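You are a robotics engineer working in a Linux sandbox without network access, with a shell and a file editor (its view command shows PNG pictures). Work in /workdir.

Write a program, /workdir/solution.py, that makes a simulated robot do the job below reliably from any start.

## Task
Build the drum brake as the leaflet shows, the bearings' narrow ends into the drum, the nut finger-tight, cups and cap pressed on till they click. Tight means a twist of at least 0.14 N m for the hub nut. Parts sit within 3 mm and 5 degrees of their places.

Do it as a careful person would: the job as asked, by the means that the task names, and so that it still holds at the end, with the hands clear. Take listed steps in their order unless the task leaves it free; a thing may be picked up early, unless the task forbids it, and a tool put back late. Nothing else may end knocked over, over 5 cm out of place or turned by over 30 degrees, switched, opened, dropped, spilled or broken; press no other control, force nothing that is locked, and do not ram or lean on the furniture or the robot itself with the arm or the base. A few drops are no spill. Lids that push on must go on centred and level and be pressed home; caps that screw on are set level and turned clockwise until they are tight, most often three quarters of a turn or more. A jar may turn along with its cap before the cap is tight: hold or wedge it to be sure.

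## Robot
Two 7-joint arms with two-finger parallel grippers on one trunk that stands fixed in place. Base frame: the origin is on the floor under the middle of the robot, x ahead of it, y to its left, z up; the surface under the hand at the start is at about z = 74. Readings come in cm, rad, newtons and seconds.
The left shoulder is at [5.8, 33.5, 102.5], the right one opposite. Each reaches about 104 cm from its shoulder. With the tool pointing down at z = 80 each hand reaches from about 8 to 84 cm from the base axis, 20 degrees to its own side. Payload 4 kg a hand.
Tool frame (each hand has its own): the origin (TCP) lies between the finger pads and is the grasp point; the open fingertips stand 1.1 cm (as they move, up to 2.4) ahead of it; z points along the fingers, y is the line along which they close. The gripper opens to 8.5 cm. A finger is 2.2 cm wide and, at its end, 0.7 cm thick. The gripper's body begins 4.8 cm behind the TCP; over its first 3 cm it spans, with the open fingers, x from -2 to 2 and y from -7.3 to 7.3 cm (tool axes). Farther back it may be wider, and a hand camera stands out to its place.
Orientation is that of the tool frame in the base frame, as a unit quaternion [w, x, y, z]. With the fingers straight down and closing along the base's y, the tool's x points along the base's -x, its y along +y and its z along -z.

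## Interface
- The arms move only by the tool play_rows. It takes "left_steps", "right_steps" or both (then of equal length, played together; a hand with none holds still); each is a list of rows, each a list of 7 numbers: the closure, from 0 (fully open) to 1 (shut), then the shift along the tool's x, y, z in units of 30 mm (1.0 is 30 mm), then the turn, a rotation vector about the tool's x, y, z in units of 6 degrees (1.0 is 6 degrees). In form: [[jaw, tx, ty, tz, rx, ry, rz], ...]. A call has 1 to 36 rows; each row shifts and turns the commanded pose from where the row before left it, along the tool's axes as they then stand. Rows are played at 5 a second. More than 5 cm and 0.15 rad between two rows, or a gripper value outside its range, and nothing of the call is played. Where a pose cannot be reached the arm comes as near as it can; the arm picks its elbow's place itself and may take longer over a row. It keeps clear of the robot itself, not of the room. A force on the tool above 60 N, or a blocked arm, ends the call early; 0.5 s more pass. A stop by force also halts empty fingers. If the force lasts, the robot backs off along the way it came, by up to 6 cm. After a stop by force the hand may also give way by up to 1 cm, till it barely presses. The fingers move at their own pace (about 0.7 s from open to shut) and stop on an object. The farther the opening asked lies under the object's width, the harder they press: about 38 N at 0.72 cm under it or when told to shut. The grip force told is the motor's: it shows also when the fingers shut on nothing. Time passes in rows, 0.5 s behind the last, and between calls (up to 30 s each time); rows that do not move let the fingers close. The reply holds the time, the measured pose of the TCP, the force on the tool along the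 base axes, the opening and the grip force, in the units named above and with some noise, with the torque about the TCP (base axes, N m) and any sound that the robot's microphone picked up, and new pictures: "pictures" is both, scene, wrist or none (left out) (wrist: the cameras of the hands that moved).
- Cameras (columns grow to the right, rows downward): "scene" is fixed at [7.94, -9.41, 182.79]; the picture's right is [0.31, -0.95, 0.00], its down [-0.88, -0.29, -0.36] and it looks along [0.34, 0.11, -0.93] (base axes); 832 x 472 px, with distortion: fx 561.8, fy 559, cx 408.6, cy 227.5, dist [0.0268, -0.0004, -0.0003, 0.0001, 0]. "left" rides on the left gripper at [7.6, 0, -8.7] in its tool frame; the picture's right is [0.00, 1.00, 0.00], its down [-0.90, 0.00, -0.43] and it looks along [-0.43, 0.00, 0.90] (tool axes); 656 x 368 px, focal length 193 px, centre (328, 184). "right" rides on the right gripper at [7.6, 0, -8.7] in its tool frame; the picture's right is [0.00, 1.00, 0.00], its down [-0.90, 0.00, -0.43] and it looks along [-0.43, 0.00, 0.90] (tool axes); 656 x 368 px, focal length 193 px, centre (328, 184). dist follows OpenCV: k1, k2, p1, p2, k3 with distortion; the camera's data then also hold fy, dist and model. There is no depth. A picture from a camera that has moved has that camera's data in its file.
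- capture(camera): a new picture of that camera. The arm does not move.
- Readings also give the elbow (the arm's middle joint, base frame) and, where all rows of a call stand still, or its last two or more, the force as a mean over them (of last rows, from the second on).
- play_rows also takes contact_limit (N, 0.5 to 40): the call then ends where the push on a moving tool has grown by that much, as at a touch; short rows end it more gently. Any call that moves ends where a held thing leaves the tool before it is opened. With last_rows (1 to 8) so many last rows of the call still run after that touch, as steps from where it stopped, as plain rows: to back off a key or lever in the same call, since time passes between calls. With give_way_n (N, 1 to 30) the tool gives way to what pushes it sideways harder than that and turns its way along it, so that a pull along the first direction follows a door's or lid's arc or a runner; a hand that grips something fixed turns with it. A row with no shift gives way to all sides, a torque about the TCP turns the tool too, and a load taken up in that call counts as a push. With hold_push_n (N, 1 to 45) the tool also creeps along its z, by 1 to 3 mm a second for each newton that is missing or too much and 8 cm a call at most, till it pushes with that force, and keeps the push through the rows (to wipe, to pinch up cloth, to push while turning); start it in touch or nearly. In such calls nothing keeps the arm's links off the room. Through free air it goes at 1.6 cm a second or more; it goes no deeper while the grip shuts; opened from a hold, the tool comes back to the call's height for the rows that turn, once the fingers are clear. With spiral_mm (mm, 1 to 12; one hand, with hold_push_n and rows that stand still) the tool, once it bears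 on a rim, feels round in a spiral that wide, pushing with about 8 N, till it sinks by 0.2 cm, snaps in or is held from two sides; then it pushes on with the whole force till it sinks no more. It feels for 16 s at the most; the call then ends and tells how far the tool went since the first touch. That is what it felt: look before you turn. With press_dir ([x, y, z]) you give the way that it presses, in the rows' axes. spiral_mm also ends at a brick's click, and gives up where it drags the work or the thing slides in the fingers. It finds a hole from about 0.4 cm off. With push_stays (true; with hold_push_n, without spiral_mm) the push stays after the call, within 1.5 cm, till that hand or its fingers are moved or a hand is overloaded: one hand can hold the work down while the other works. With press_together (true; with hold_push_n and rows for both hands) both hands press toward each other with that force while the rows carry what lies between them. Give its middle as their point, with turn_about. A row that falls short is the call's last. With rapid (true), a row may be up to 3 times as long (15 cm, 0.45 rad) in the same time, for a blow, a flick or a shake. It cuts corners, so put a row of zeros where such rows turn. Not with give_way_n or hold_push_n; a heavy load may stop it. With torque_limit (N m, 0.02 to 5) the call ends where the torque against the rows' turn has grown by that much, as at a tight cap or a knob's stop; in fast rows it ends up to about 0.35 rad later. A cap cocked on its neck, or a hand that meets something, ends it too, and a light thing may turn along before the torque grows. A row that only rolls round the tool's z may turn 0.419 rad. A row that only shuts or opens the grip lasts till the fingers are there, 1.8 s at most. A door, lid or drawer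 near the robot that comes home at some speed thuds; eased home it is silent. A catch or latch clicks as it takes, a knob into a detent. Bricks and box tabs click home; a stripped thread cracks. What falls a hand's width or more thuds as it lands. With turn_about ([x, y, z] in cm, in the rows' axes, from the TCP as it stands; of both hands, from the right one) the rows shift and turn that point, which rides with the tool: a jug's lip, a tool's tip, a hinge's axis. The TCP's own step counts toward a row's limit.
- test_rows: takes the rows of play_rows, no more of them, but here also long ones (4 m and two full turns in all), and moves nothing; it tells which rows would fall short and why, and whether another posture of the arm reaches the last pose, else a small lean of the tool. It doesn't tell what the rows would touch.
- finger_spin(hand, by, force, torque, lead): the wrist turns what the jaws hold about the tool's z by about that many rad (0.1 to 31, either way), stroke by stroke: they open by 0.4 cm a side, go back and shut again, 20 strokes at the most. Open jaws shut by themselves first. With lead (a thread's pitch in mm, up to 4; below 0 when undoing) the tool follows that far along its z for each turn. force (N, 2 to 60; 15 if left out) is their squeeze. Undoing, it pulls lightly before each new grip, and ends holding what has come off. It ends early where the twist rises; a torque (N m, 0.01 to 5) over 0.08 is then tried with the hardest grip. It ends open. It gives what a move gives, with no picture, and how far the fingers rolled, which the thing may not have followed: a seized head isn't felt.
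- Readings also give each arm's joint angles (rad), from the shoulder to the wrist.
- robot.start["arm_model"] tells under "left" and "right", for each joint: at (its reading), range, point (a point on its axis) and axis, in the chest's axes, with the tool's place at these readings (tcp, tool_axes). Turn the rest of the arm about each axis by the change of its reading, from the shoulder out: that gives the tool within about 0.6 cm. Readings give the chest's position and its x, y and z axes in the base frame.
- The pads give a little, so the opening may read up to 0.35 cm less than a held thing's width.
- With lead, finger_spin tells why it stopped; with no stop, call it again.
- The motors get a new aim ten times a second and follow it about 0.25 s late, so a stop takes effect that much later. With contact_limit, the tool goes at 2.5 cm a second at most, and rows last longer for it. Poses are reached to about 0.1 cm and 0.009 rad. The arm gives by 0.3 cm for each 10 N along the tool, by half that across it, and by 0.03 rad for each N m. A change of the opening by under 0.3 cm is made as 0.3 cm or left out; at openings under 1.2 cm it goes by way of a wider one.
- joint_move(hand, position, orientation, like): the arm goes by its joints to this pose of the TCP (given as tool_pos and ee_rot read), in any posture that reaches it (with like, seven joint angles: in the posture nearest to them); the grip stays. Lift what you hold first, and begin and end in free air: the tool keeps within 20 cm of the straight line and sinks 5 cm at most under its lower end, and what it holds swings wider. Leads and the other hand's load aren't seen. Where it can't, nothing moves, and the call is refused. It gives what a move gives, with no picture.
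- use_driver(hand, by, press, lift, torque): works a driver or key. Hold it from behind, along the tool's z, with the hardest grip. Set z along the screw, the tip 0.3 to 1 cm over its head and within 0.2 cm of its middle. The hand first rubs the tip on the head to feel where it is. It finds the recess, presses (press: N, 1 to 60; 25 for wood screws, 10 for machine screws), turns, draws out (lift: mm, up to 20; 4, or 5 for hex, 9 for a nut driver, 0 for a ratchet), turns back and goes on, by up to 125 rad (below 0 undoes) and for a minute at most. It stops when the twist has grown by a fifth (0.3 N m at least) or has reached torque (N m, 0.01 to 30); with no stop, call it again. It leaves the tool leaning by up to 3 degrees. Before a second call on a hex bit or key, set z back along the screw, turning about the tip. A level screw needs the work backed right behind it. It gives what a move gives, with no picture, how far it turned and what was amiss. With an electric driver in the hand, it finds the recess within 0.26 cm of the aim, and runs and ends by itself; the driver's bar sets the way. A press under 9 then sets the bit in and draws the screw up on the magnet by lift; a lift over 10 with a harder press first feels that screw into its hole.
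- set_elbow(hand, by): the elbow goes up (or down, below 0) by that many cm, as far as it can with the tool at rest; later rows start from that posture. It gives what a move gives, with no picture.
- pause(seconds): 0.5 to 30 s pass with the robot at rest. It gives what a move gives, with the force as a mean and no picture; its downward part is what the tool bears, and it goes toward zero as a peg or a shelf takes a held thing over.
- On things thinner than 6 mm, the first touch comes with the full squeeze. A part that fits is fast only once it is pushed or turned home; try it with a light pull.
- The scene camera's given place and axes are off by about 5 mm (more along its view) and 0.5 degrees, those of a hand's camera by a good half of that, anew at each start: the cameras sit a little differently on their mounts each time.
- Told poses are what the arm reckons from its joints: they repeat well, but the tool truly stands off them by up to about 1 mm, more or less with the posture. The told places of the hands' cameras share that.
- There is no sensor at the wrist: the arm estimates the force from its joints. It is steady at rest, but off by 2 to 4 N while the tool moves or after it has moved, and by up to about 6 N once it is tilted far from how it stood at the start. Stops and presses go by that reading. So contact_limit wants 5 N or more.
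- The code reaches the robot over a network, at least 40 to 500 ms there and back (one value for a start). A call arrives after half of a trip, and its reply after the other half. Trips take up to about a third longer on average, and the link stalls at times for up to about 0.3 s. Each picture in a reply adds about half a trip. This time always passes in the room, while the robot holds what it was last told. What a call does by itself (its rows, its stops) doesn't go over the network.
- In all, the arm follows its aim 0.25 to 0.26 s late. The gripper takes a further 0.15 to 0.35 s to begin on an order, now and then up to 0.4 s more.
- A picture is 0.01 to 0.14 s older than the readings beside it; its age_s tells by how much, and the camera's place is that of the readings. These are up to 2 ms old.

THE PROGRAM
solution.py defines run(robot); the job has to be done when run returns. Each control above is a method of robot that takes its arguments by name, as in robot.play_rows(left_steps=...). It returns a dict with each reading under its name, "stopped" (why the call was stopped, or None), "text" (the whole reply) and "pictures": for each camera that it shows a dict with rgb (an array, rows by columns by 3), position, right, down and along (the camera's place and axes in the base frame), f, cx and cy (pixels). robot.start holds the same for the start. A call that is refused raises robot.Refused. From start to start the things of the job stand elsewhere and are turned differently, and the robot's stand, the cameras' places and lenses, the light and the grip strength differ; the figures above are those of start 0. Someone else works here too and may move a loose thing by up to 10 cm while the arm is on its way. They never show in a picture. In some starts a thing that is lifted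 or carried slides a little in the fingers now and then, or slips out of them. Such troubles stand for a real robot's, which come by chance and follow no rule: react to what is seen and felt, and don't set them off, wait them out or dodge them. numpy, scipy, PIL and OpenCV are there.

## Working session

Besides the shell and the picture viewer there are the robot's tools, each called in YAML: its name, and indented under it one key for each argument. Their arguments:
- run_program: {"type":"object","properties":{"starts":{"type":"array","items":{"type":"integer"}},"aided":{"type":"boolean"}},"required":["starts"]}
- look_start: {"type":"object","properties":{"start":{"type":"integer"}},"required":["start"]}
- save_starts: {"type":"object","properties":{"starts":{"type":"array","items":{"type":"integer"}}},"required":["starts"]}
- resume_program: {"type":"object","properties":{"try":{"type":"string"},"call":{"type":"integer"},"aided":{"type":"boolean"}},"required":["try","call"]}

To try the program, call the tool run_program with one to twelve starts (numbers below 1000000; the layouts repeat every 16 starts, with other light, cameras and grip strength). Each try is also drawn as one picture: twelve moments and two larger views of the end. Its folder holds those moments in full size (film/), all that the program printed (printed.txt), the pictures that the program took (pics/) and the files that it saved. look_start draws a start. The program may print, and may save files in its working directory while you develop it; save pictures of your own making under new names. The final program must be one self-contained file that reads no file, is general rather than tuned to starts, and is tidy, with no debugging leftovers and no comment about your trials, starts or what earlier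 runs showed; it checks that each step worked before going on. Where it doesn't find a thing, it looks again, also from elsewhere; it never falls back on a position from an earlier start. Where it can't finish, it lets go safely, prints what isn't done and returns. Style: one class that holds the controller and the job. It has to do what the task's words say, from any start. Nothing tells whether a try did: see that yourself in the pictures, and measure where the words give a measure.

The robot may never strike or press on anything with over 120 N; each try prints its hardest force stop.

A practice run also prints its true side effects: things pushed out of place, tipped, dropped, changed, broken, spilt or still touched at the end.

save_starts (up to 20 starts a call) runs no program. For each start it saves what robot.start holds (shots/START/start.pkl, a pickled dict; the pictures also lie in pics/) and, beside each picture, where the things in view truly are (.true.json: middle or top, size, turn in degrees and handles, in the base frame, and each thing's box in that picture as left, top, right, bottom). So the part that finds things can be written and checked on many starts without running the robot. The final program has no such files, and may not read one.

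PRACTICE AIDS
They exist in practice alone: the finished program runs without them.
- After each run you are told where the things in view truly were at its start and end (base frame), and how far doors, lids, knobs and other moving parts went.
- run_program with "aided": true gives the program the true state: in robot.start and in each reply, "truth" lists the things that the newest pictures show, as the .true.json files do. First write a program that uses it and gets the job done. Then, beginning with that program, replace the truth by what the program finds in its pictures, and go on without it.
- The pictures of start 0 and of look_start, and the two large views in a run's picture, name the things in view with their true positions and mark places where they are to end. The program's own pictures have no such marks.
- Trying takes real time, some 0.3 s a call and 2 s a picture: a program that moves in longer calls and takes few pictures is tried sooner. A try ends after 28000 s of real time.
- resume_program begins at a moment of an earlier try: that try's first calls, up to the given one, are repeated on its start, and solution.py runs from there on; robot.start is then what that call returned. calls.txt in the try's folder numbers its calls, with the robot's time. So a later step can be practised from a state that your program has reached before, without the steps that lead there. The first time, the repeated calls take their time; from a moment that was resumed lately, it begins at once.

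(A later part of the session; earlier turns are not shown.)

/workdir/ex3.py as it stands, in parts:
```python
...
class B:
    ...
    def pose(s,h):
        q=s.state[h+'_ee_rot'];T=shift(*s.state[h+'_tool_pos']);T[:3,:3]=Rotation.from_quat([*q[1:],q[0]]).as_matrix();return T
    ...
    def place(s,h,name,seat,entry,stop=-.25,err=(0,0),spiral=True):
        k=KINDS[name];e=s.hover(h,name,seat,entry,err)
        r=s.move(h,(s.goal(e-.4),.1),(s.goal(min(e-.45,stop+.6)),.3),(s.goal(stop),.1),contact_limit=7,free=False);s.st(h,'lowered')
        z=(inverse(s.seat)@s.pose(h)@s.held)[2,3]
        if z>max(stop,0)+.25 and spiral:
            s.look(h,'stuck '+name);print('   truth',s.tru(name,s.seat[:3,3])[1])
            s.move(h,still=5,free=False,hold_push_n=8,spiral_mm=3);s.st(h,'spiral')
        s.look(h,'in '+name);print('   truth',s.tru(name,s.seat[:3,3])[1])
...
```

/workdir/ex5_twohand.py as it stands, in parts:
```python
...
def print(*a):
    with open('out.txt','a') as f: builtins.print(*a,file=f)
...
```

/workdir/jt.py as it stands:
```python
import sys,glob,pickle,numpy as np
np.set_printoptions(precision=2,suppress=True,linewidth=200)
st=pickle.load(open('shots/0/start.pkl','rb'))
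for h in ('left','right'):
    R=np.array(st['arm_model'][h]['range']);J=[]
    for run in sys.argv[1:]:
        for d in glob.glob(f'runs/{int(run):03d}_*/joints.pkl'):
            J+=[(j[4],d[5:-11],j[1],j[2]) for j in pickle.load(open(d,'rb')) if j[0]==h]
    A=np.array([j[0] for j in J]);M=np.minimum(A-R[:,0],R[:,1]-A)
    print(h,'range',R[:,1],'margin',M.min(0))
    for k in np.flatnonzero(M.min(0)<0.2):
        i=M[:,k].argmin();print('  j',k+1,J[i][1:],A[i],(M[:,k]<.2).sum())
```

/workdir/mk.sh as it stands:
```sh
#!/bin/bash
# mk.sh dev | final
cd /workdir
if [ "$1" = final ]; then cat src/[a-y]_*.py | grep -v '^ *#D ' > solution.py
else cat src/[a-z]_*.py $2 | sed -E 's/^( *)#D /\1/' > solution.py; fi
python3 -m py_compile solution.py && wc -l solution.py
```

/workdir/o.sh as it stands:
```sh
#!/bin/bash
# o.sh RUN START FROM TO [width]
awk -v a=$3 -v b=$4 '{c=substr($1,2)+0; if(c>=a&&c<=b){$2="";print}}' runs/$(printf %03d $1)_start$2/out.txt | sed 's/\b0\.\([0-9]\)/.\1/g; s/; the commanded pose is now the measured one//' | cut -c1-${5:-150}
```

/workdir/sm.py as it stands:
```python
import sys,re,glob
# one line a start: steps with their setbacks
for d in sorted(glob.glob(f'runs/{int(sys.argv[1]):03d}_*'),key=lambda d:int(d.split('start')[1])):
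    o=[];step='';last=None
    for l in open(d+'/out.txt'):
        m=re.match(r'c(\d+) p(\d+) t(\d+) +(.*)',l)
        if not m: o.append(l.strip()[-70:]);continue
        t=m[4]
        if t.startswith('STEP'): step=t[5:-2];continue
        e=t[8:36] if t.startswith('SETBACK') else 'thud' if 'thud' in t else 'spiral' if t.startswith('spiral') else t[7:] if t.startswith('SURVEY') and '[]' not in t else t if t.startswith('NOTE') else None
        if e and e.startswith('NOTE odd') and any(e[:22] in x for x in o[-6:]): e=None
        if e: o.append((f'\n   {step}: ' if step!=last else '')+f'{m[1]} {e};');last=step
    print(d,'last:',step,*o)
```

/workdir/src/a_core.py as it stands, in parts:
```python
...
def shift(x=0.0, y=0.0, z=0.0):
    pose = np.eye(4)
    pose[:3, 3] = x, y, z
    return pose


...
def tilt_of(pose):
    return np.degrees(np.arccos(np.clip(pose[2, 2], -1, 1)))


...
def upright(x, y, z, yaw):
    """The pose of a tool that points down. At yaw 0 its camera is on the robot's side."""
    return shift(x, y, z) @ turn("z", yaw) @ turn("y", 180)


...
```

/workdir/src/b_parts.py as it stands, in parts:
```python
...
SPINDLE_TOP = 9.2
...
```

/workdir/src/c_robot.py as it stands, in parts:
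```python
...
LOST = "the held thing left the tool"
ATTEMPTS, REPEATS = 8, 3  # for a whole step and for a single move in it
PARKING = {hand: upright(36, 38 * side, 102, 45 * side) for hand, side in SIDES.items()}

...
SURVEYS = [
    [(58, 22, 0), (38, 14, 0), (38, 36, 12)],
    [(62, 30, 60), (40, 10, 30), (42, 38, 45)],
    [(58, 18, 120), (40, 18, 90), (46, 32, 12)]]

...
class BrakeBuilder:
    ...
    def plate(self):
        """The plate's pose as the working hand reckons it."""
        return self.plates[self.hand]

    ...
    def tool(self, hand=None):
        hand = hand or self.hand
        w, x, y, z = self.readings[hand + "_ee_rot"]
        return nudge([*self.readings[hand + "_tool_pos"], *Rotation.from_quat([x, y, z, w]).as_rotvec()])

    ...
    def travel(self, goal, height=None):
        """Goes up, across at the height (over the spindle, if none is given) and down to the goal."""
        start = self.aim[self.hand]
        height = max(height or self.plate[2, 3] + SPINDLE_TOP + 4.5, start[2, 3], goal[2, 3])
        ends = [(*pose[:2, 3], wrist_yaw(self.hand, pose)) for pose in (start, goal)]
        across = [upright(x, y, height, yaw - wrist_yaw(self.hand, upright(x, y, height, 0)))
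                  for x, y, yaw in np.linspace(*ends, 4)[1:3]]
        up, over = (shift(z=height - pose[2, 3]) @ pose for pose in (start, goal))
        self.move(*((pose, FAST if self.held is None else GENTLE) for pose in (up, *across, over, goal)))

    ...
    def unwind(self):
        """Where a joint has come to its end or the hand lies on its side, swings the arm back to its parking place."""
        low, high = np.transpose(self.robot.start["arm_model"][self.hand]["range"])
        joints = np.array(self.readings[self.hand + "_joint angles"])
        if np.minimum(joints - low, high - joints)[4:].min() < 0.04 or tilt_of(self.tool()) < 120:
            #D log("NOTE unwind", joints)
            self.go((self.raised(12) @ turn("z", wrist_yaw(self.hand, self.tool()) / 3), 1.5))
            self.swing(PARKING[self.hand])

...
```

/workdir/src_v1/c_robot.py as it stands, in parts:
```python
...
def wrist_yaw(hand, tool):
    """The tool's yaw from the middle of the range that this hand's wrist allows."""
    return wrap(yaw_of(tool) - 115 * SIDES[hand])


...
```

```bash
cd /workdir && python3 - <<'E'
import re
p='src/c_robot.py';s=open(p).read()
def rep(a,b):
    global s
    assert s.count(a)==1,a
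    s=s.replace(a,b)
rep('upright(36, 38 * side, 102, 45 * side)','upright(43, 45 * side, 101, 75 * side)')
rep('ATTEMPTS, REPEATS = 8, 3','ATTEMPTS, REPEATS = 12, 3')
rep('(38, 36, 12)],','(39, 36, 22)],')
rep('(46, 32, 12)]]','(46, 32, 20)]]')
rep('''        height = max(height or self.plate[2, 3] + SPINDLE_TOP + 4.5, start[2, 3], goal[2, 3])
        ends = [(*pose[:2, 3], wrist_yaw(self.hand, pose)) for pose in (start, goal)]
        across = [upright(x, y, height, yaw - wrist_yaw(self.hand, upright(x, y, height, 0)))
                  for x, y, yaw in np.linspace(*ends, 4)[1:3]]
        up, over = (shift(z=height - pose[2, 3]) @ pose for pose in (start, goal))
''','''        height = height or self.plate[2, 3] + SPINDLE_TOP + 4.5
        up, over = (shift(z=max(height - pose[2, 3], 0)) @ pose for pose in (start, goal))
        ends = [(*pose[:3, 3], wrist_yaw(self.hand, pose)) for pose in (up, over)]
        across = [upright(x, y, z, yaw - wrist_yaw(self.hand, upright(x, y, z, 0)))
                  for x, y, z, yaw in np.linspace(*ends, 4)[1:3]]
''')
rep('''        """Goes up, across at the height (over the spindle, if none is given) and down to the goal."""''','''        """Goes up, across at the height or more (over the spindle, if none is given) and down to the goal."""''')
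rep('''        """Where a joint has come to its end or the hand lies on its side, swings the arm back to its parking place."""''',
'''        """Swings the arm back to its parking place if it has wound itself up or the hand lies on its side."""''')
rep('''        if np.minimum(joints - low, high - joints)[4:].min() < 0.04 or tilt_of(self.tool()) < 120:''',
'''        margins = np.delete(np.minimum(joints - low, high - joints), ELBOW)
        if margins.min() < 0.04 or joints[SHOULDER] < 0 or tilt_of(self.tool()) < 120:''')
rep('''PARKING =''','''SHOULDER, ELBOW = 1, 3  # their places among the joints
PARKING =''')
open(p,'w').write(s)
E
./mk.sh dev
```

```text
1523 solution.py
```

```bash
cd /workdir && sed -i 's/101, 75 \* side/101, 60 * side/' src/c_robot.py && ./mk.sh dev
```

```text
1523 solution.py
```

run_program:
  starts: [44,45,46,47,48,49,50,51,52,53,54,56]
  aided: true

```text
start 44: the program ran to its end; ended at 1178 s after 485 calls; force stops 0; side effects: none; picture: runs/033_start44/film.png
truly, at the start (base frame, cm): wheel cylinder middle [31.3, -14.0, 75.8], turned -90.0 degrees; lined shoe middle [59.4, 20.1, 75.5], turned 90.0 degrees; hold-down spring middle [46.5, 19.0, 74.5], turned -77.0 degrees; lined shoe middle [50.7, 34.0, 75.5], turned 72.0 degrees; hold-down spring middle [40.6, 13.1, 74.5], turned -118.0 degrees; adjuster strut middle [32.2, 25.4, 74.8], turned -76.0 degrees; return spring middle [38.1, 24.1, 74.6], turned -84.0 degrees; large bearing middle [31.8, -21.9, 74.7], turned -89.0 degrees; hub drum middle [51.7, -20.4, 77.3], turned -100.0 degrees; small bearing middle [32.6, -29.2, 74.6], turned -113.0 degrees; thrust washer middle [46.3, -37.3, 75.3], turned -89.0 degrees; spring cup middle [31.6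, 0.9, 74.4], turned -115.0 degrees; spring cup middle [30.1, 6.3, 74.4], turned -74.0 degrees; hub nut middle [39.5, -35.8, 74.6], turned -75.0 degrees; grease cap middle [64.4, -38.4, 75.9], turned -109.0 degrees; washer rest middle [46.3, -37.3, 74.6], turned -89.0 degrees
truly, at the end (base frame, cm): large bearing middle [54.0, 3.0, 80.9], turned -45.0 degrees; hub drum middle [54.0, 3.0, 82.6], turned -90.0 degrees; small bearing middle [54.0, 3.0, 85.2], turned 146.0 degrees; thrust washer middle [54.0, 3.0, 86.0], turned 0.0 degrees; hub nut middle [54.0, 3.0, 86.9], turned 30.0 degrees; grease cap middle [54.0, 3.0, 87.1], turned -19.0 degrees; washer rest middle [46.3, -37.3, 74.6], turned -89.0 degrees
The brake is built.

start 45: the program ran to its end; ended at 921 s after 422 calls; force stops 0; side effects: none; picture: runs/033_start45/film.png
truly, at the start (base frame, cm): wheel cylinder middle [40.3, -8.2, 75.8], turned -75.0 degrees; lined shoe middle [52.4, 18.1, 75.5], turned 74.0 degrees; hold-down spring middle [39.5, 14.0, 74.5], turned -129.0 degrees; lined shoe middle [51.6, 31.4, 75.5], turned 80.0 degrees; hold-down spring middle [41.5, 0.0, 74.5], turned -98.0 degrees; adjuster strut middle [34.9, 20.6, 74.8], turned -91.0 degrees; return spring middle [39.9, 31.7, 74.6], turned -98.0 degrees; large bearing middle [33.2, -21.7, 74.7], turned -94.0 degrees; hub drum middle [56.6, -21.8, 77.3], turned -100.0 degrees; small bearing middle [40.8, -28.2, 74.6], turned -115.0 degrees; thrust washer middle [48.0, -41.1, 75.3], turned -87.0 degrees; spring cup middle [38.9, 4.3, 74.4], turned -59.0 degrees; spring cup middle [31.2, -4.1, 74.4], turned -83.0 degrees; hub nut middle [34.0, -35.2, 74.6], turned -82.0 degrees; grease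 cap middle [56.9, -37.9, 75.9], turned -92.0 degrees
truly, at the end (base frame, cm): large bearing middle [54.0, 3.0, 80.9], turned -54.0 degrees; hub drum middle [54.0, 3.1, 82.6], turned -90.0 degrees; small bearing middle [54.0, 3.0, 85.2], turned 145.0 degrees; hub nut middle [54.0, 3.0, 86.9], turned 31.0 degrees; grease cap middle [54.0, 3.1, 87.1], turned -2.0 degrees; washer rest middle [48.0, -41.1, 74.6], turned -87.0 degrees
The brake is built.

start 46: the program ran to its end; ended at 1122 s after 495 calls; force stops 0; side effects: none; picture: runs/033_start46/film.png
truly, at the start (base frame, cm): wheel cylinder middle [34.7, -11.5, 75.8], turned -75.0 degrees; lined shoe middle [57.2, 16.9, 75.5], turned 98.0 degrees; hold-down spring middle [39.5, 12.1, 74.5], turned -60.0 degrees; lined shoe middle [65.1, 28.0, 75.5], turned 86.0 degrees; hold-down spring middle [46.5, 17.5, 74.5], turned -130.0 degrees; adjuster strut middle [34.9, 30.3, 74.8], turned -107.0 degrees; return spring middle [40.9, 33.3, 74.6], turned -93.0 degrees; large bearing middle [32.9, -22.3, 74.7], turned -79.0 degrees; hub drum middle [50.9, -17.7, 77.3], turned -101.0 degrees; small bearing middle [34.1, -29.4, 74.6], turned -79.0 degrees; thrust washer middle [41.8, -32.9, 75.3], turned -91.0 degrees; spring cup middle [30.4, 10.0, 74.4], turned -114.0 degrees; spring cup middle [34.2, -2.5, 74.4], turned -96.0 degrees; hub nut middle [38.8, -37.9, 74.6], turned -69.0 degrees; grease cap middle [51.0, -42.5, 75.9], turned -78.0 degrees; washer rest middle [41.8, -32.9, 74.6], turned -91.0 degrees
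truly, at the end (base frame, cm): hub drum middle [54.0, 3.0, 82.6], turned -90.0 degrees; small bearing middle [54.0, 3.0, 85.2], turned -179.0 degrees; thrust washer middle [54.0, 3.0, 86.0], turned -1.0 degrees; hub nut middle [54.0, 3.0, 86.9], turned 30.0 degrees; grease cap middle [54.0, 3.0, 87.1], turned -130.0 degrees; washer rest middle [41.8, -32.9, 74.6], turned -91.0 degrees
The brake is built.

start 47: the program ran to its end; ended at 1072 s after 497 calls; force stops 0; side effects: none; picture: runs/033_start47/film.png
truly, at the start (base frame, cm): wheel cylinder middle [32.6, -13.4, 75.8], turned -63.0 degrees; lined shoe middle [58.6, 18.1, 75.5], turned 86.0 degrees; hold-down spring middle [44.7, 14.4, 74.5], turned -113.0 degrees; lined shoe middle [58.7, 31.2, 75.5], turned 93.0 degrees; hold-down spring middle [30.4, 2.3, 74.5], turned -65.0 degrees; adjuster strut middle [45.4, 26.5, 74.8], turned -109.0 degrees; return spring middle [33.9, 27.5, 74.6], turned -65.0 degrees; large bearing middle [37.0, -22.1, 74.7], turned -76.0 degrees; hub drum middle [54.2, -19.3, 77.3], turned -103.0 degrees; small bearing middle [31.3, -29.3, 74.6], turned -91.0 degrees; thrust washer middle [46.1, -36.1, 75.3], turned -80.0 degrees; spring cup middle [39.8, 10.1, 74.4], turned -66.0 degrees; spring cup middle [42.1, -2.4, 74.4], turned -60.0 degrees; hub nut middle [38.1, -36.1, 74.6], turned -96.0 degrees; grease cap middle [52.6, -41.7, 75.9], turned -84.0 degrees
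truly, at the end (base frame, cm): hub drum middle [54.0, 3.1, 82.6], turned -90.0 degrees; small bearing middle [54.0, 3.0, 85.2], turned 168.0 degrees; thrust washer middle [54.0, 3.0, 86.0], turned -1.0 degrees; grease cap middle [54.0, 3.1, 87.1], turned -108.0 degrees; washer rest middle [46.1, -36.1, 74.6], turned -80.0 degrees
The brake is built.

start 48: the program ran to its end; ended at 1059 s after 456 calls; force stops 0; side effects: none; picture: runs/033_start48/film.png
truly, at the start (base frame, cm): wheel cylinder middle [39.5, -9.4, 75.8], turned -76.0 degrees; lined shoe middle [53.9, 18.7, 75.5], turned 86.0 degrees; hold-down spring middle [39.8, 8.1, 74.5], turned -81.0 degrees; lined shoe middle [51.7, 31.4, 75.5], turned 73.0 degrees; hold-down spring middle [34.3, 6.8, 74.5], turned -65.0 degrees; adjuster strut middle [32.0, 27.8, 74.8], turned -109.0 degrees; return spring middle [39.4, 19.0, 74.6], turned -86.0 degrees; large bearing middle [33.4, -22.0, 74.7], turned -86.0 degrees; hub drum middle [55.9, -21.2, 77.3], turned -87.0 degrees; small bearing middle [40.6, -24.5, 74.6], turned -88.0 degrees; thrust washer middle [41.4, -37.9, 75.3], turned -117.0 degrees; spring cup middle [43.0, -2.0, 74.4], turned -60.0 degrees; spring cup middle [39.9, -15.5, 74.4], turned -88.0 degrees; hub nut middle [34.9, -32.0, 74.6], turned -75.0 degrees; grease cap middle [52.3, -41.1, 75.9], turned -101.0 degrees; washer rest middle [41.4, -37.9, 74.6], turned -117.0 degrees
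truly, at the end (base frame, cm): large bearing middle [54.0, 3.0, 80.9], turned -45.0 degrees; hub drum middle [54.0, 3.1, 82.6], turned -90.0 degrees; small bearing middle [54.0, 3.0, 85.2], turned 172.0 degrees; thrust washer middle [54.0, 3.0, 86.0], turned 2.0 degrees; hub nut middle [54.0, 3.0, 86.9], turned 30.0 degrees; grease cap middle [54.0, 3.1, 87.1], turned -1.0 degrees; washer rest middle [41.4, -37.9, 74.6], turned -117.0 degrees
The brake is built.

start 49: the program ran to its end; ended at 1035 s after 422 calls; force stops 0; side effects: none; picture: runs/033_start49/film.png
truly, at the start (base frame, cm): wheel cylinder middle [30.6, -11.4, 75.8], turned -92.0 degrees; lined shoe middle [50.7, 18.7, 75.5], turned 121.0 degrees; hold-down spring middle [40.1, 17.2, 74.5], turned -85.0 degrees; lined shoe middle [67.6, 31.9, 75.5], turned 78.0 degrees; hold-down spring middle [42.6, 7.7, 74.5], turned -122.0 degrees; adjuster strut middle [33.4, 20.4, 74.8], turned -83.0 degrees; return spring middle [47.3, 35.6, 74.6], turned -90.0 degrees; large bearing middle [33.8, -21.2, 74.7], turned -98.0 degrees; hub drum middle [49.9, -17.3, 77.3], turned -98.0 degrees; small bearing middle [35.1, -29.4, 74.6], turned -86.0 degrees; thrust washer middle [50.2, -36.0, 75.3], turned -89.0 degrees; spring cup middle [39.0, 7.1, 74.4], turned -86.0 degrees; spring cup middle [37.3, 0.9, 74.4], turned -123.0 degrees; hub nut middle [45.0, -35.0, 74.6], turned -125.0 degrees; grease cap middle [60.7, -40.5, 75.9], turned -61.0 degrees; leaflet middle [74.9, -8.5, 87.3], turned -95.0 degrees
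truly, at the end (base frame, cm): large bearing middle [54.0, 3.0, 80.9], turned -58.0 degrees; hub drum middle [54.0, 3.0, 82.6], turned -90.0 degrees; small bearing middle [54.0, 3.0, 85.2], turned 174.0 degrees; hub nut middle [54.0, 3.0, 86.9], turned -29.0 degrees; grease cap middle [54.0, 3.0, 87.1], turned 39.0 degrees; washer rest middle [50.2, -36.0, 74.6], turned -89.0 degrees
The brake is built.

start 50: the program ran to its end; ended at 228 s after 98 calls; force stops 0; side effects: none; picture: runs/033_start50/film.png
truly, at the start (base frame, cm): wheel cylinder middle [30.8, -12.2, 75.8], turned -83.0 degrees; lined shoe middle [60.2, 15.6, 75.5], turned 85.0 degrees; hold-down spring middle [44.0, 11.3, 74.5], turned -55.0 degrees; lined shoe middle [52.8, 28.4, 75.5], turned 59.0 degrees; hold-down spring middle [34.1, 9.3, 74.5], turned -123.0 degrees; adjuster strut middle [31.3, 26.4, 74.8], turned -99.0 degrees; return spring middle [39.3, 29.7, 74.6], turned -78.0 degrees; large bearing middle [38.4, -21.5, 74.7], turned -60.0 degrees; hub drum middle [54.3, -17.0, 77.3], turned -96.0 degrees; small bearing middle [31.4, -19.2, 74.6], turned -95.0 degrees; thrust washer middle [39.8, -41.5, 75.3], turned -65.0 degrees; spring cup middle [41.1, 2.9, 74.4], turned -120.0 degrees; spring cup middle [40.5, 8.8, 74.4], turned -83.0 degrees; hub nut middle [38.9, -31.7, 74.6], turned -112.0 degrees; grease cap middle [64.6, -41.0, 75.9], turned -112.0 degrees
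truly, at the end (base frame, cm): wheel cylinder middle [30.8, -12.2, 75.8], turned -83.0 degrees; lined shoe middle [60.2, 15.6, 75.5], turned 85.0 degrees; hold-down spring middle [44.0, 11.3, 74.5], turned -55.0 degrees; lined shoe middle [52.8, 28.4, 75.5], turned 59.0 degrees; hold-down spring middle [34.1, 9.3, 74.5], turned -123.0 degrees; adjuster strut middle [31.3, 26.4, 74.8], turned -99.0 degrees; return spring middle [39.3, 29.7, 74.6], turned -78.0 degrees; large bearing middle [38.4, -21.5, 74.7], turned -60.0 degrees; hub drum middle [54.3, -17.0, 77.3], turned -96.0 degrees; small bearing middle [31.4, -19.2, 74.6], turned -95.0 degrees; thrust washer middle [39.8, -41.5, 75.3], turned -65.0 degrees; spring cup middle [41.1, 2.9, 74.4], turned -120.0 degrees; spring cup middle [40.5, 8.8, 74.4], turned -83.0 degrees; hub nut middle [38.9, -31.7, 74.6], turned -112.0 degrees; grease cap middle [64.6, -41.0, 75.9], turned -112.0 degrees; washer rest middle [39.8, -41.5, 74.6], turned -65.0 degrees
Stopped at the wheel cylinder: the arm fell short. Not fitted: wheel cylinder, shoe, shoe, hold-down spring, hold-down spring, spring cup, spring cup, strut, return spring, large bearing, drum, small bearing, washer, nut, cap.

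start 51: the program ran to its end; ended at 1054 s after 456 calls; force stops 0; side effects: none; picture: runs/033_start51/film.png
truly, at the start (base frame, cm): wheel cylinder middle [41.4, -19.8, 75.8], turned -58.0 degrees; lined shoe middle [64.8, 21.0, 75.5], turned 83.0 degrees; hold-down spring middle [36.1, 2.7, 74.5], turned -81.0 degrees; lined shoe middle [52.6, 33.4, 75.5], turned 106.0 degrees; hold-down spring middle [31.9, -5.6, 74.5], turned -88.0 degrees; adjuster strut middle [35.0, 24.7, 74.8], turned -84.0 degrees; return spring middle [39.6, 16.0, 74.6], turned -97.0 degrees; large bearing middle [41.3, -28.5, 74.7], turned -103.0 degrees; hub drum middle [62.2, -20.5, 77.3], turned -85.0 degrees; small bearing middle [34.2, -26.5, 74.6], turned -90.0 degrees; thrust washer middle [50.7, -35.0, 75.3], turned -66.0 degrees; spring cup middle [39.3, -13.6, 74.4], turned -93.0 degrees; spring cup middle [43.9, -7.3, 74.4], turned -66.0 degrees; hub nut middle [37.2, -34.5, 74.6], turned -117.0 degrees; grease cap middle [67.8, -37.4, 75.9], turned -83.0 degrees; washer rest middle [50.7, -35.0, 74.6], turned -66.0 degrees
truly, at the end (base frame, cm): large bearing middle [54.0, 3.1, 80.9], turned -46.0 degrees; hub drum middle [54.0, 2.9, 82.6], turned -90.0 degrees; small bearing middle [54.0, 3.0, 85.2], turned 169.0 degrees; hub nut middle [54.0, 3.0, 86.9], turned -30.0 degrees; grease cap middle [54.0, 2.9, 87.1], turned 8.0 degrees; washer rest middle [50.7, -35.0, 74.6], turned -66.0 degrees
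The brake is built.

start 52: the program ran to its end; ended at 1089 s after 497 calls; force stops 0; side effects: none; picture: runs/033_start52/film.png
truly, at the start (base frame, cm): wheel cylinder middle [37.1, -10.3, 75.8], turned -93.0 degrees; lined shoe middle [51.8, 18.6, 75.5], turned 102.0 degrees; hold-down spring middle [38.0, 2.5, 74.5], turned -75.0 degrees; lined shoe middle [59.5, 32.7, 75.5], turned 90.0 degrees; hold-down spring middle [41.0, 8.7, 74.5], turned -112.0 degrees; adjuster strut middle [33.9, 23.6, 74.8], turned -72.0 degrees; return spring middle [39.9, 26.2, 74.6], turned -98.0 degrees; large bearing middle [37.8, -20.2, 74.7], turned -104.0 degrees; hub drum middle [57.3, -16.7, 77.3], turned -77.0 degrees; small bearing middle [38.3, -27.6, 74.6], turned -117.0 degrees; thrust washer middle [45.8, -37.9, 75.3], turned -123.0 degrees; spring cup middle [39.1, -1.6, 74.4], turned -105.0 degrees; spring cup middle [33.0, -2.7, 74.4], turned -103.0 degrees; hub nut middle [45.7, -31.5, 74.6], turned -70.0 degrees; grease cap middle [64.2, -37.5, 75.9], turned -94.0 degrees
truly, at the end (base frame, cm): hub drum middle [54.0, 3.0, 82.6], turned -90.0 degrees; grease cap middle [54.0, 3.0, 87.1], turned -10.0 degrees; washer rest middle [45.8, -37.9, 74.6], turned -123.0 degrees
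The brake is built.

start 53: the program ran to its end; ended at 1160 s after 454 calls; force stops 0; side effects: none; picture: runs/033_start53/film.png
truly, at the start (base frame, cm): wheel cylinder middle [42.4, -19.0, 75.8], turned -128.0 degrees; lined shoe middle [54.2, 19.4, 75.5], turned 80.0 degrees; hold-down spring middle [38.5, 11.4, 74.5], turned -108.0 degrees; lined shoe middle [68.4, 31.7, 75.5], turned 67.0 degrees; hold-down spring middle [43.6, -2.2, 74.5], turned -71.0 degrees; adjuster strut middle [34.1, 31.6, 74.8], turned -70.0 degrees; return spring middle [52.0, 33.6, 74.6], turned -56.0 degrees; large bearing middle [44.4, -29.8, 74.7], turned -87.0 degrees; hub drum middle [58.9, -18.4, 77.3], turned -91.0 degrees; small bearing middle [35.2, -25.1, 74.6], turned -74.0 degrees; thrust washer middle [56.2, -44.0, 75.3], turned -118.0 degrees; spring cup middle [31.9, -0.6, 74.4], turned -107.0 degrees; spring cup middle [38.1, 6.1, 74.4], turned -56.0 degrees; hub nut middle [45.2, -39.1, 74.6], turned -83.0 degrees; grease cap middle [54.5, -36.4, 75.9], turned -110.0 degrees
truly, at the end (base frame, cm): large bearing middle [54.0, 3.0, 80.9], turned -38.0 degrees; hub drum middle [54.0, 3.0, 82.6], turned -90.0 degrees; small bearing middle [54.0, 3.0, 85.2], turned -173.0 degrees; grease cap middle [54.0, 3.0, 87.1], turned -20.0 degrees; washer rest middle [56.2, -44.0, 74.6], turned -118.0 degrees
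The brake is built.

start 54: the program ran to its end; ended at 1033 s after 361 calls; force stops 0; side effects: none; picture: runs/033_start54/film.png
truly, at the start (base frame, cm): wheel cylinder middle [33.9, -11.6, 75.8], turned -82.0 degrees; lined shoe middle [57.4, 18.0, 75.5], turned 68.0 degrees; hold-down spring middle [34.2, 15.0, 74.5], turned -70.0 degrees; lined shoe middle [62.7, 33.3, 75.5], turned 75.0 degrees; hold-down spring middle [36.6, -5.0, 74.5], turned -65.0 degrees; adjuster strut middle [44.0, 26.8, 74.8], turned -85.0 degrees; return spring middle [36.6, 24.7, 74.6], turned -62.0 degrees; large bearing middle [39.8, -14.2, 74.7], turned -90.0 degrees; hub drum middle [54.9, -22.1, 77.3], turned -96.0 degrees; small bearing middle [38.1, -22.4, 74.6], turned -96.0 degrees; thrust washer middle [47.9, -42.2, 75.3], turned -93.0 degrees; spring cup middle [41.1, 0.7, 74.4], turned -124.0 degrees; spring cup middle [30.5, 7.3, 74.4], turned -90.0 degrees; hub nut middle [31.5, -36.1, 74.6], turned -64.0 degrees; grease cap middle [58.3, -38.1, 75.9], turned -56.0 degrees
truly, at the end (base frame, cm): wheel cylinder middle [60.4, 3.1, 80.8], turned 90.0 degrees; lined shoe middle [54.1, 8.8, 80.5], turned 91.0 degrees; hold-down spring middle [44.1, 4.7, 79.5], turned -87.0 degrees; lined shoe middle [54.0, -2.9, 80.5], turned -89.0 degrees; hold-down spring middle [54.0, 10.0, 81.3], turned 24.0 degrees; adjuster strut middle [44.0, 26.8, 74.8], turned -85.0 degrees; return spring middle [36.6, 24.7, 74.6], turned -62.0 degrees; large bearing middle [39.8, -14.2, 74.7], turned -90.0 degrees; hub drum middle [54.9, -22.1, 77.3], turned -96.0 degrees; small bearing middle [38.1, -22.4, 74.6], turned -96.0 degrees; thrust washer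 middle [47.9, -42.2, 75.3], turned -93.0 degrees; spring cup middle [41.1, 0.7, 74.4], turned -124.0 degrees; spring cup middle [30.5, 7.3, 74.4], turned -90.0 degrees; hub nut middle [31.5, -36.1, 74.6], turned -64.0 degrees; grease cap middle [58.3, -38.1, 75.9], turned -56.0 degrees; washer rest middle [47.9, -42.2, 74.6], turned -93.0 degrees
Stopped at the hold-down spring: it is not to be seen. Not fitted: hold-down spring, spring cup, spring cup, strut, return spring, large bearing, drum, small bearing, washer, nut, cap.

start 56: the program ran to its end; ended at 1009 s after 458 calls; force stops 0; side effects: none; picture: runs/033_start56/film.png
truly, at the start (base frame, cm): wheel cylinder middle [31.6, -10.9, 75.8], turned -70.0 degrees; lined shoe middle [56.4, 19.0, 75.5], turned 69.0 degrees; hold-down spring middle [41.6, 19.0, 74.5], turned -82.0 degrees; lined shoe middle [57.1, 35.0, 75.5], turned 106.0 degrees; hold-down spring middle [30.5, 11.0, 74.5], turned -66.0 degrees; adjuster strut middle [33.1, 26.9, 74.8], turned -81.0 degrees; return spring middle [44.2, 34.5, 74.6], turned -88.0 degrees; large bearing middle [38.2, -11.9, 74.7], turned -70.0 degrees; hub drum middle [56.9, -19.8, 77.3], turned -114.0 degrees; small bearing middle [36.4, -23.1, 74.6], turned -91.0 degrees; thrust washer middle [42.1, -40.1, 75.3], turned -107.0 degrees; spring cup middle [30.4, 4.1, 74.4], turned -119.0 degrees; spring cup middle [34.7, -0.2, 74.4], turned -91.0 degrees; hub nut middle [40.5, -33.8, 74.6], turned -128.0 degrees; grease cap middle [57.2, -40.5, 75.9], turned -99.0 degrees
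truly, at the end (base frame, cm): large bearing middle [54.0, 3.0, 80.9], turned -45.0 degrees; hub drum middle [54.0, 3.0, 82.6], turned -90.0 degrees; small bearing middle [54.0, 3.0, 85.2], turned 169.0 degrees; hub nut middle [54.0, 3.0, 86.9], turned -31.0 degrees; grease cap middle [54.0, 3.0, 87.1], turned 1.0 degrees; washer rest middle [42.1, -40.1, 74.6], turned -107.0 degrees
The brake is built.
```

```bash
cd /workdir; python3 sm.py 33; python3 jt.py 33; ./o.sh 33 50 0 40
```

```text
runs/033_start44 last: cap 
   shoe: 90 it has slid in the fingers; 107 it slipped out of the finger; 125 NOTE lies [229.60 223.10 -38.90 -34.20]; 
   large bearing: 309 NOTE again; 
   small bearing: 377 NOTE unpressed 2.25 43.00 False;
runs/033_start45 last: cap 
   drum: 290 NOTE drum again 0.09 -0.05 -0.02;
runs/033_start46 last: cap 
   shoe: 68 it slipped out of the finger; 86 NOTE lies [298.70 296.00 -12.70 -13.80]; 105 NOTE lies [289.20 286.30 -18.50 -14.20]; 116 it has slid in the fingers; 125 NOTE lies [293.80 288.30 -15.80 -11.90]; 
   cap: 449 thud; 449 it slipped out of the finger; 467 NOTE lies [114.70 29.40 -26.60];
runs/033_start47 last: cap 
   shoe: 93 spiral; 
   return spring: 226 it slipped out of the finger; 244 NOTE lies [140.60 38.00 103.00]; 
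   nut: 396 it is no longer where it was; 
   cap: 450 it slipped out of the finger; 468 NOTE lies [129.60 48.10 -19.20];
runs/033_start48 last: cap 
   shoe: 58 it is no longer where it was; 
   spring cup: 179 NOTE makeshift left 12.31 yaw 20.00 lean 0.00; 182 NOTE makeshift left 12.00 yaw 20.00 lean 0.00; 189 it has to be laid down in th;
runs/033_start49 last: cap
runs/033_start50 last:  
   : 4 the arm fell short; 6 NOTE unwind [3.06 -0.95 1.69 1.26 0.94 1.65 1.20]; 12 the arm fell short; 14 NOTE unwind [3.06 -0.93 1.71 1.25 0.92 1.65 1.22]; 20 the arm fell short; 22 NOTE unwind [3.06 -1.00 1.59 1.26 1.02 1.72 1.18]; 28 the arm fell short; 30 NOTE unwind [3.06 -1.01 1.58 1.26 1.03 1.72 1.18]; 36 the arm fell short; 38 NOTE unwind [3.06 -0.97 1.65 1.26 0.98 1.67 1.18]; 44 the arm fell short; 46 NOTE unwind [3.06 -1.03 1.52 1.25 1.07 1.76 1.15]; 52 the arm fell short; 54 NOTE unwind [3.06 -0.93 1.70 1.26 0.93 1.65 1.21]; 60 the arm fell short; 62 NOTE unwind [3.06 -1.00 1.57 1.26 1.03 1.74 1.17]; 68 the arm fell short; 70 NOTE unwind [3.06 -0.97 1.64 1.26 0.98 1.68 1.18]; 76 the arm fell short; 78 NOTE unwind [3.06 -0.92 1.72 1.26 0.91 1.64 1.24]; 84 the arm fell short; 86 NOTE unwind [3.07 -0.93 1.70 1.25 0.92 1.66 1.24]; 92 the arm fell short; 93 the arm fell short; 95 NOTE unwind [3.06 -0.96 1.60 1.23 0.98 1.73 1.19];
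runs/033_start51 last: cap 
   wheel cylinder: 40 it is no longer where it was; 
   large bearing: 261 it has slid in the fingers;
runs/033_start52 last: cap 
   cap: 403 thud; 403 it slipped out of the finger; 418 NOTE odd grease cap [52.80 -13.10 75.90] 180; 421 NOTE lies [33.20 128.40 -10.20]; 436 NOTE met [-0.02 0.01 0.01] F[-0.10 -1.50 -1.10] gap 6.72; 443 it has to be laid down in th; 453 NOTE lies [-4.40 -11.00 -23.00]; 453 it is no longer where it was; 470 NOTE lies [133.20 34.30 -16.90];
runs/033_start53 last: cap 
   hold-down spring: 96 NOTE makeshift right 15.27 yaw -160.00 lean 35.00; 99 NOTE makeshift right 13.64 yaw -160.00 lean 35.00; 106 it has to be laid down in th; 
   large bearing: 285 NOTE unpressed 0.11 51.40 False;
runs/033_start54 last: hold-down spring  
   wheel cylinder: 47 it slipped out of the finger; 65 NOTE lies [77.40 3.80]; 
   hold-down spring: 151 thud; 151 it slipped out of the finger; 166 missing [hold-down spring]; 170 NOTE guide False; 170 it is not to be seen; 185 missing [hold-down spring]; 189 NOTE guide False; 189 it is not to be seen; 204 missing [hold-down spring]; 208 NOTE guide False; 208 it is not to be seen; 223 missing [hold-down spring]; 227 NOTE guide False; 227 it is not to be seen; 242 missing [hold-down spring]; 246 NOTE guide False; 246 it is not to be seen; 261 missing [hold-down spring]; 265 NOTE guide False; 265 it is not to be seen; 280 missing [hold-down spring]; 284 NOTE guide False; 284 it is not to be seen; 299 missing [hold-down spring]; 303 NOTE guide False; 303 it is not to be seen; 318 missing [hold-down spring]; 322 NOTE guide False; 322 it is not to be seen; 
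   hold-down spring : 337 missing [hold-down spring]; 341 NOTE guide False; 341 it is not to be seen; 356 missing [hold-down spring]; 360 NOTE guide False; 360 it is not to be seen;
runs/033_start56 last: cap 
   wheel cylinder: 40 it is no longer where it was; 
   large bearing: 280 NOTE unpressed 0.31 50.20 False; 294 NOTE again; 296 NOTE again; 
   drum: 325 NOTE drum again 0.13 -0.05 0.11;
left range [3.05 2.2  3.05 2.53 3.05 2.04 3.05] margin [-0.01  1.15  1.19  0.04  1.62  0.26  0.21]
  j 1 ('033_start50', 0, [51.28, 5.36, 100.43]) [ 3.07 -0.93  1.7   1.25  0.92  1.66  1.24] 73
  j 4 ('033_start47', 8, [31.01, 33.01, 76.54]) [-0.02  0.53 -0.02  2.49  0.08  0.12  1.05] 82
right range [3.05 2.2  3.05 2.53 3.05 2.04 3.05] margin [1.39 0.82 1.77 0.05 1.94 0.49 0.09]
  j 4 ('033_start47', 11, [31.44, -29.31, 76.46]) [ 0.28  0.54  0.18  2.48 -0.61  0.15 -0.91] 105
  j 7 ('033_start54', 4, [58.03, -22.02, 94.94]) [ 0.24  0.6   0.06  1.33 -0.03  1.21  2.96] 18
c3  t7 plate .61 [53.91 3.00 79.00 .00 .00 .00]
c4  t12 >> [left hand out of reach, approached as far as the arm can: row 8 (row 8: joint 1 at its end (1 is at the shoulder); short by .7 cm and .052
c4  t12 SETBACK the arm fell short
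c6  t14 >> [left hand out of reach, approached as far as the arm can: row 2 (row 2: joint 1 at its end (1 is at the shoulder); short by 1.3 cm and .0 
c6  t14 NOTE unwind [3.06 -.95 1.69 1.26 .94 1.65 1.20]
c7  t16 >> [left hand out of reach, approached as far as the arm can: row 2 (row 2: joint 1 at its end (1 is at the shoulder); short by .7 cm and .017
c11  t25 plate .62 [53.84 3.16 79.00 .00 .00 .00]
c12  t31 >> [left hand out of reach, approached as far as the arm can: row 8 (row 8: joint 1 at its end (1 is at the shoulder); short by .7 cm and .05
c12  t31 SETBACK the arm fell short
c14  t33 >> [left hand out of reach, approached as far as the arm can: row 2 (row 2: joint 1 at its end (1 is at the shoulder); short by .7 cm and .01
c14  t33 NOTE unwind [3.06 -.93 1.71 1.25 .92 1.65 1.22]
c15  t34 >> [left hand out of reach, approached as far as the arm can: row 2 (row 2: joint 1 at its end (1 is at the shoulder); short by .7 cm and .01
c19  t44 plate .58 [53.91 3.00 79.00 .00 .00 .00]
c20  t50 >> [left hand out of reach, approached as far as the arm can: row 8 (row 8: joint 1 at its end (1 is at the shoulder); short by 1.0 cm and .0
c20  t50 SETBACK the arm fell short
c22  t52 >> [left hand out of reach, approached as far as the arm can: row 2 (row 2: joint 1 at its end (1 is at the shoulder); short by 1.3 cm and .0
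c22  t52 NOTE unwind [3.06 -1.00 1.59 1.26 1.02 1.72 1.18]
c23  t53 >> [left hand out of reach, approached as far as the arm can: row 2 (row 2: joint 1 at its end (1 is at the shoulder); short by 1.2 cm and .0
c27  t63 plate .56 [54.00 3.00 79.00 .00 .00 .00]
c28  t68 >> [left hand out of reach, approached as far as the arm can: row 8 (row 8: joint 1 at its end (1 is at the shoulder); short by 1.0 cm and .0
c28  t68 SETBACK the arm fell short
c30  t71 >> [left hand out of reach, approached as far as the arm can: row 2 (row 2: joint 1 at its end (1 is at the shoulder); short by 1.3 cm and .0
c30  t71 NOTE unwind [3.06 -1.01 1.58 1.26 1.03 1.72 1.18]
c31  t72 >> [left hand out of reach, approached as far as the arm can: row 2 (row 2: joint 1 at its end (1 is at the shoulder); short by 1.3 cm and .0
c35  t82 plate .59 [53.91 3.00 79.00 .00 .00 .00]
c36  t87 >> [left hand out of reach, approached as far as the arm can: row 8 (row 8: joint 1 at its end (1 is at the shoulder); short by .7 cm and .05
c36  t87 SETBACK the arm fell short
c38  t90 >> [left hand out of reach, approached as far as the arm can: row 2 (row 2: joint 1 at its end (1 is at the shoulder); short by 1.3 cm and .0
c38  t90 NOTE unwind [3.06 -.97 1.65 1.26 .98 1.67 1.18]
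c39  t91 >> [left hand out of reach, approached as far as the arm can: row 2 (row 2: joint 1 at its end (1 is at the shoulder); short by 1.3 cm and .0
```

```bash
cd /workdir && python3 - <<'E'
import pickle,numpy as np
np.set_printoptions(precision=2,suppress=True,linewidth=200)
J=pickle.load(open('runs/033_start50/joints.pkl','rb'))
for j in J[:12]: print(j[0],j[2],np.array(j[4]))
for n in range(16):
    st=pickle.load(open(f'shots/{n}/start.pkl','rb'))
    print(n,np.array(st['left_tool_pos']),np.array(st['left_joint angles']),np.array(st['right_tool_pos']),np.array(st['right_joint angles']))
J=pickle.load(open('runs/033_start49/joints.pkl','rb'))
for j in J:
    if abs(abs(j[2][1])-45)<.5: print(j[0],j[2],np.array(j[4]))
E
./o.sh 33 54 140 152 220; ./o.sh 33 52 436 454 200; ./o.sh 33 56 268 298 130
```

```text
right [43.03, -45.0, 101.07] [ 0.04  0.24  0.45  1.73 -0.11  1.2   2.54]
left [44.99, 10.0, 101.94] [ 2.9  -0.64  1.87  1.52  0.61  1.44  2.08]
left [44.99, 10.02, 101.96] [ 2.9  -0.64  1.87  1.52  0.61  1.44  2.08]
left [51.61, 5.01, 98.47] [ 3.06 -1.02  1.61  1.29  1.03  1.68  1.15]
left [51.63, 5.02, 98.5] [ 3.06 -1.01  1.61  1.29  1.03  1.68  1.15]
left [51.63, 5.18, 99.83] [ 3.06 -0.95  1.69  1.26  0.94  1.65  1.2 ]
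left [51.65, 5.36, 101.8] [ 3.06 -0.93  1.67  1.23  0.93  1.68  1.14]
left [42.95, 44.98, 101.01] [ 1.86 -0.55  1.72  1.75  0.56  1.34  1.84]
right [43.04, -44.97, 101.06] [ 0.04  0.24  0.45  1.73 -0.1   1.2   2.52]
left [45.13, 10.0, 101.74] [ 2.89 -0.71  1.76  1.51  0.7   1.5   2.01]
left [45.13, 10.06, 101.78] [ 2.89 -0.71  1.76  1.51  0.69  1.5   2.01]
left [51.59, 5.15, 98.37] [ 3.06 -1.03  1.58  1.29  1.05  1.7   1.14]
0 [ 41.96  19.07 108.2 ] [-0.42  0.35 -1.1   1.52  0.31  1.46  2.45] [ 42.52 -17.33 111.64] [-0.17  0.28 -0.78  1.39  0.2   1.55  2.54]
1 [ 41.71  19.48 109.53] [-0.09  0.21 -0.56  1.5   0.11  1.47  2.67] [ 43.06 -16.25 106.58] [-0.14  0.32 -0.78  1.5   0.23  1.41  2.49]
2 [ 41.22  20.44 114.15] [ 0.08  0.16 -0.32  1.39  0.05  1.6   2.75] [ 37.14  -5.91 113.66] [ 0.69  0.24 -0.03  1.29  0.01  1.61  2.42]
3 [ 41.69  19.44 110.61] [-0.05  0.2  -0.52  1.47  0.1   1.5   2.68] [ 43.16 -15.83 107.34] [-0.1   0.32 -0.74  1.48  0.21  1.43  2.5 ]
4 [ 41.83  19.1  108.98] [-0.43  0.34 -1.11  1.5   0.31  1.49  2.46] [ 42.81 -16.95 110.77] [-0.17  0.3  -0.81  1.4   0.21  1.53  2.52]
5 [ 41.92  18.93 107.62] [-0.42  0.35 -1.1   1.53  0.32  1.45  2.44] [ 44.66 -10.92 111.78] [ 0.24  0.35 -0.42  1.24  0.14  1.59  2.5 ]
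6 [ 44.38  31.38 110.18] [-0.81  0.39 -1.24  1.46  0.37  1.55  2.72] [ 43.83 -13.77 112.83] [ 0.11  0.31 -0.53  1.27  0.15  1.6   2.53]
7 [ 42.71  16.99 110.17] [-0.15  0.29 -0.77  1.42  0.2   1.51  2.53] [ 42.14 -18.39 113.48] [-0.22  0.26 -0.82  1.35  0.19  1.61  2.57]
8 [ 46.38  28.31 107.64] [-0.65  0.45 -1.18  1.47  0.41  1.5   2.62] [ 37.09  -6.1  116.92] [ 0.72  0.24  0.01  1.19 -0.    1.71  2.44]
9 [ 42.43  17.8  112.87] [-0.23  0.29 -0.86  1.36  0.22  1.59  2.53] [ 35.56 -12.11 114.63] [ 0.23  0.14 -0.46  1.4   0.06  1.61  2.47]
10 [ 41.67  19.31 108.03] [-0.06  0.21 -0.53  1.54  0.11  1.42  2.66] [ 43.1  -16.16 113.03] [ 0.    0.27 -0.59  1.32  0.15  1.59  2.57]
11 [ 37.79  26.17 116.82] [ 0.07  0.04 -0.14  1.44  0.01  1.67  2.93] [ 44.33 -12.21 112.98] [ 0.19  0.33 -0.46  1.23  0.15  1.62  2.52]
12 [ 41.85  19.06 112.34] [-0.14  0.22 -0.67  1.41  0.14  1.56  2.63] [ 42.79 -16.92 114.42] [-0.03  0.26 -0.61  1.29  0.15  1.64  2.59]
13 [ 42.05  18.6  106.77] [-0.03  0.23 -0.52  1.56  0.12  1.38  2.64] [ 42.83 -16.49 113.76] [-0.    0.26 -0.58  1.3   0.14  1.62  2.58]
14 [ 48.08  25.26 106.49] [-0.41  0.41 -0.88  1.44  0.31  1.44  2.67] [ 44.3  -12.36 109.76] [ 0.14  0.34 -0.53  1.33  0.17  1.52  2.5 ]
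15 [ 48.47  24.55 107.02] [-0.21  0.35 -0.58  1.41  0.19  1.43  2.77] [ 42.75 -16.89 108.72] [-0.19  0.31 -0.83  1.46  0.22  1.47  2.5 ]
right [42.9, -45.03, 101.04] [-0.54  0.25 -0.28  1.7   0.07  1.2   2.34]
left [42.93, 45.0, 101.06] [-1.07  0.41 -1.07  1.69  0.38  1.27  2.02]
right [43.01, -45.02, 101.02] [-0.69  0.27 -0.47  1.7   0.12  1.2   2.29]
left [43.0, 44.98, 101.07] [-0.83  0.3  -0.68  1.7   0.2   1.22  2.2 ]
right [42.97, -45.06, 100.95] [-0.62  0.26 -0.39  1.71  0.1   1.2   2.3 ]
left [42.97, 44.88, 101.0] [-0.73  0.28 -0.54  1.7   0.15  1.21  2.25]
left [43.01, 45.02, 100.98] [-0.7   0.27 -0.49  1.7   0.13  1.21  2.27]
right [42.95, -45.15, 101.03] [-0.64  0.26 -0.4   1.7   0.11  1.2   2.3 ]
c141  t348 inspect 1.00 .68 64 moved [-.01 -.07 .00] TRUE [34.2, 15.0] foot 74.0 yaw -70.0 tilt 0 [34.13 15.08 .00]
c141  t348 grasp left .00 yaw 100.00 lean .00
c144  t354 inspect .00 .72 77 moved [-.01 -.01 .00] TRUE [34.2, 15.0] foot 74.0 yaw -70.0 tilt 0 [34.12 15.07 10.00]
c146  t357 gripped F[1.70 1.20 -1.70] gap 1.36
c148  t359 hold .54 -.00 [.02 .01 -.00 .16 -.11 -.00] TRUE [34.2, 15.1] foot 75.0 yaw -70.0 tilt 0 [.01 .17 -.23 .16 -.50 .00] at [34.10 15.10 75.01] F[2.80 -.30 .10] gap 1.36
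c150  t363 hold .49 -.01 [.01 .00 .00 .40 -.16 -.00] TRUE [34.1, 15.0] foot 89.4 yaw -70.0 tilt 0 [.00 .15 -.22 .30 -.69 .00] at [34.10 15.09 89.37] F[1.10 -1.70 .40] gap 1.36
c151  t366 >> [heard: thud stopped in row 10 (left hand): the held thing left the tool]
c151  t366 SETBACK it slipped out of the fingers
c151  t366 STEP hold-down spring 1
c436  t958 NOTE met [-.02 .01 .01] F[-.10 -1.50 -1.10] gap 6.72
c443  t978 SETBACK it has to be laid down in the open for a proper hold
c443  t978 STEP cap 2
c447  t991 put down [39.00 -6.00 74.04] -.10 F[-1.20 .40 1.10] gap 5.47
c450  t994 grasp right .18 yaw -20.00 lean .00
c453  t1005 NOTE lies [-4.40 -11.00 -23.00]
c453  t1005 inspect 1.00 .10 227 moved [.35 .86 -.00] TRUE [39.6, .0] foot 74.0 yaw -90.0 tilt 0 [39.82 -5.56 -40.00]
c453  t1005 SETBACK it is no longer where it was
c453  t1005 STEP cap 3
c268  t498 press [.03 -.01] 1.46 [-1.10 2.20 .10] 2.65
c269  t499 press [.03 -.00] 1.46 [-2.40 1.00 5.20] 2.65
c270  t500 press [-.01 .05] 1.21 [-3.10 .30 6.80] 2.67
c271  t501 press [-.02 .07] 1.21 [-4.00 -1.10 11.40] 2.73
c272  t502 press [-.05 .09] 1.05 [-3.60 -1.30 16.50] 2.73
c273  t503 press [-.07 .07] .97 [-3.90 -1.70 21.20] 2.75
c274  t504 press [-.08 .08] .84 [-1.90 -.40 24.60] 2.75
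c275  t505 press [-.10 -.00] .45 [-1.20 -.50 22.30] 2.16
c276  t506 press [-.13 .10] .42 [-2.10 -1.20 31.80] 2.35
c277  t507 press [-.13 .12] .41 [-3.20 -1.80 35.70] 2.40
c278  t508 press [-.15 .15] .34 [-3.40 -1.30 40.40] 2.48
c279  t509 press [-.16 .16] .32 [-3.50 -1.70 46.40] 2.51
c280  t510 press [-.17 .16] .31 [-3.60 -1.90 50.20] 2.51
c280  t510 NOTE unpressed .31 50.20 False
c281  t512 >> [stopped in row 8 (right hand): the held thing left the tool]
c286  t525 press [.07 .05] .35 [-.80 -.60 .00] 2.59
c287  t526 press [.05 .04] .33 [-1.10 -.60 4.90] 2.59
c288  t527 press [.15 .03] .29 [-.20 -.20 9.00] 2.65
c289  t528 press [.18 .03] .28 [-2.40 -1.50 13.90] 2.67
c290  t529 press [.18 .03] .27 [-1.90 -2.80 19.60] 2.67
c291  t530 press [.21 .04] .20 [-2.80 -2.00 24.20] 2.75
c291  t530 pressed .20 24.20 False
c294  t535 RESULT .73 [.01 .01 .35 -.34 -.28 .00] TRUE [54.0, 3.0] foot 80.3 yaw -45.0 tilt 1
c294  t535 NOTE again
c296  t538 RESULT .70 [.01 -.01 .32 -.15 -.44 -.00] TRUE [54.0, 3.0] foot 80.3 yaw -45.0 tilt 1
c296  t538 NOTE again
c298  t542 RESULT .69 [.02 -.02 .26 .06 .00 .00] TRUE [54.0, 3.0] foot 80.3 yaw -45.0 tilt 1
c298  t542 STEP drum 0
```

```bash
cd /workdir && cat sl.py; python3 sl.py 17 24 25 28 33
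```

```text
import sys,re,glob
# slips: step, line before, row
for run in sys.argv[1:]:
  for d in sorted(glob.glob(f'runs/{int(run):03d}_*')):
    L=open(d+'/out.txt').read().split('\n');step=''
    for i,l in enumerate(L):
        if ' STEP ' in l: step=l.split('STEP ')[1]
        if 'SETBACK it slipped' in l:
            k=max(j for j in range(i) if 'left the tool' in L[j]);t=lambda s:int(s.split()[2][1:])
            print(d[5:],step,'after',L[k-1].split()[3],re.search(r'row \d+',L[k])[0],'thud'*('thud' in L[k]),t(L[k])-t(L[k-1]),'s')
017_start0 shoe 0 after hold row 6  2 s
017_start0 shoe 0 after hold row 5  2 s
017_start1 strut 1 after hold row 5  3 s
017_start1 small bearing 0 after hold row 7  2 s
017_start4 washer 0 after hold row 18 thud 5 s
025_start26 large bearing 1 after hold row 5  1 s
025_start28 small bearing 0 after hold row 36  8 s
028_start26 cap 0 after hold row 7 thud 3 s
028_start28 cap 0 after hold row 6 thud 2 s
028_start29 shoe 0 after hold row 4  2 s
028_start29 drum 0 after drum row 6  4 s
028_start29 small bearing 0 after hold row 20 thud 5 s
033_start44 shoe 1 after hold row 6  2 s
033_start46 shoe 0 after hold row 4  2 s
033_start46 cap 0 after hold row 7 thud 2 s
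033_start47 return spring 0 after hold row 5  2 s
033_start47 cap 0 after hold row 6  2 s
033_start52 cap 0 after hold row 12 thud 3 s
033_start54 wheel cylinder 0 after hold row 4  2 s
033_start54 hold-down spring 0 after hold row 10 thud 3 s
```

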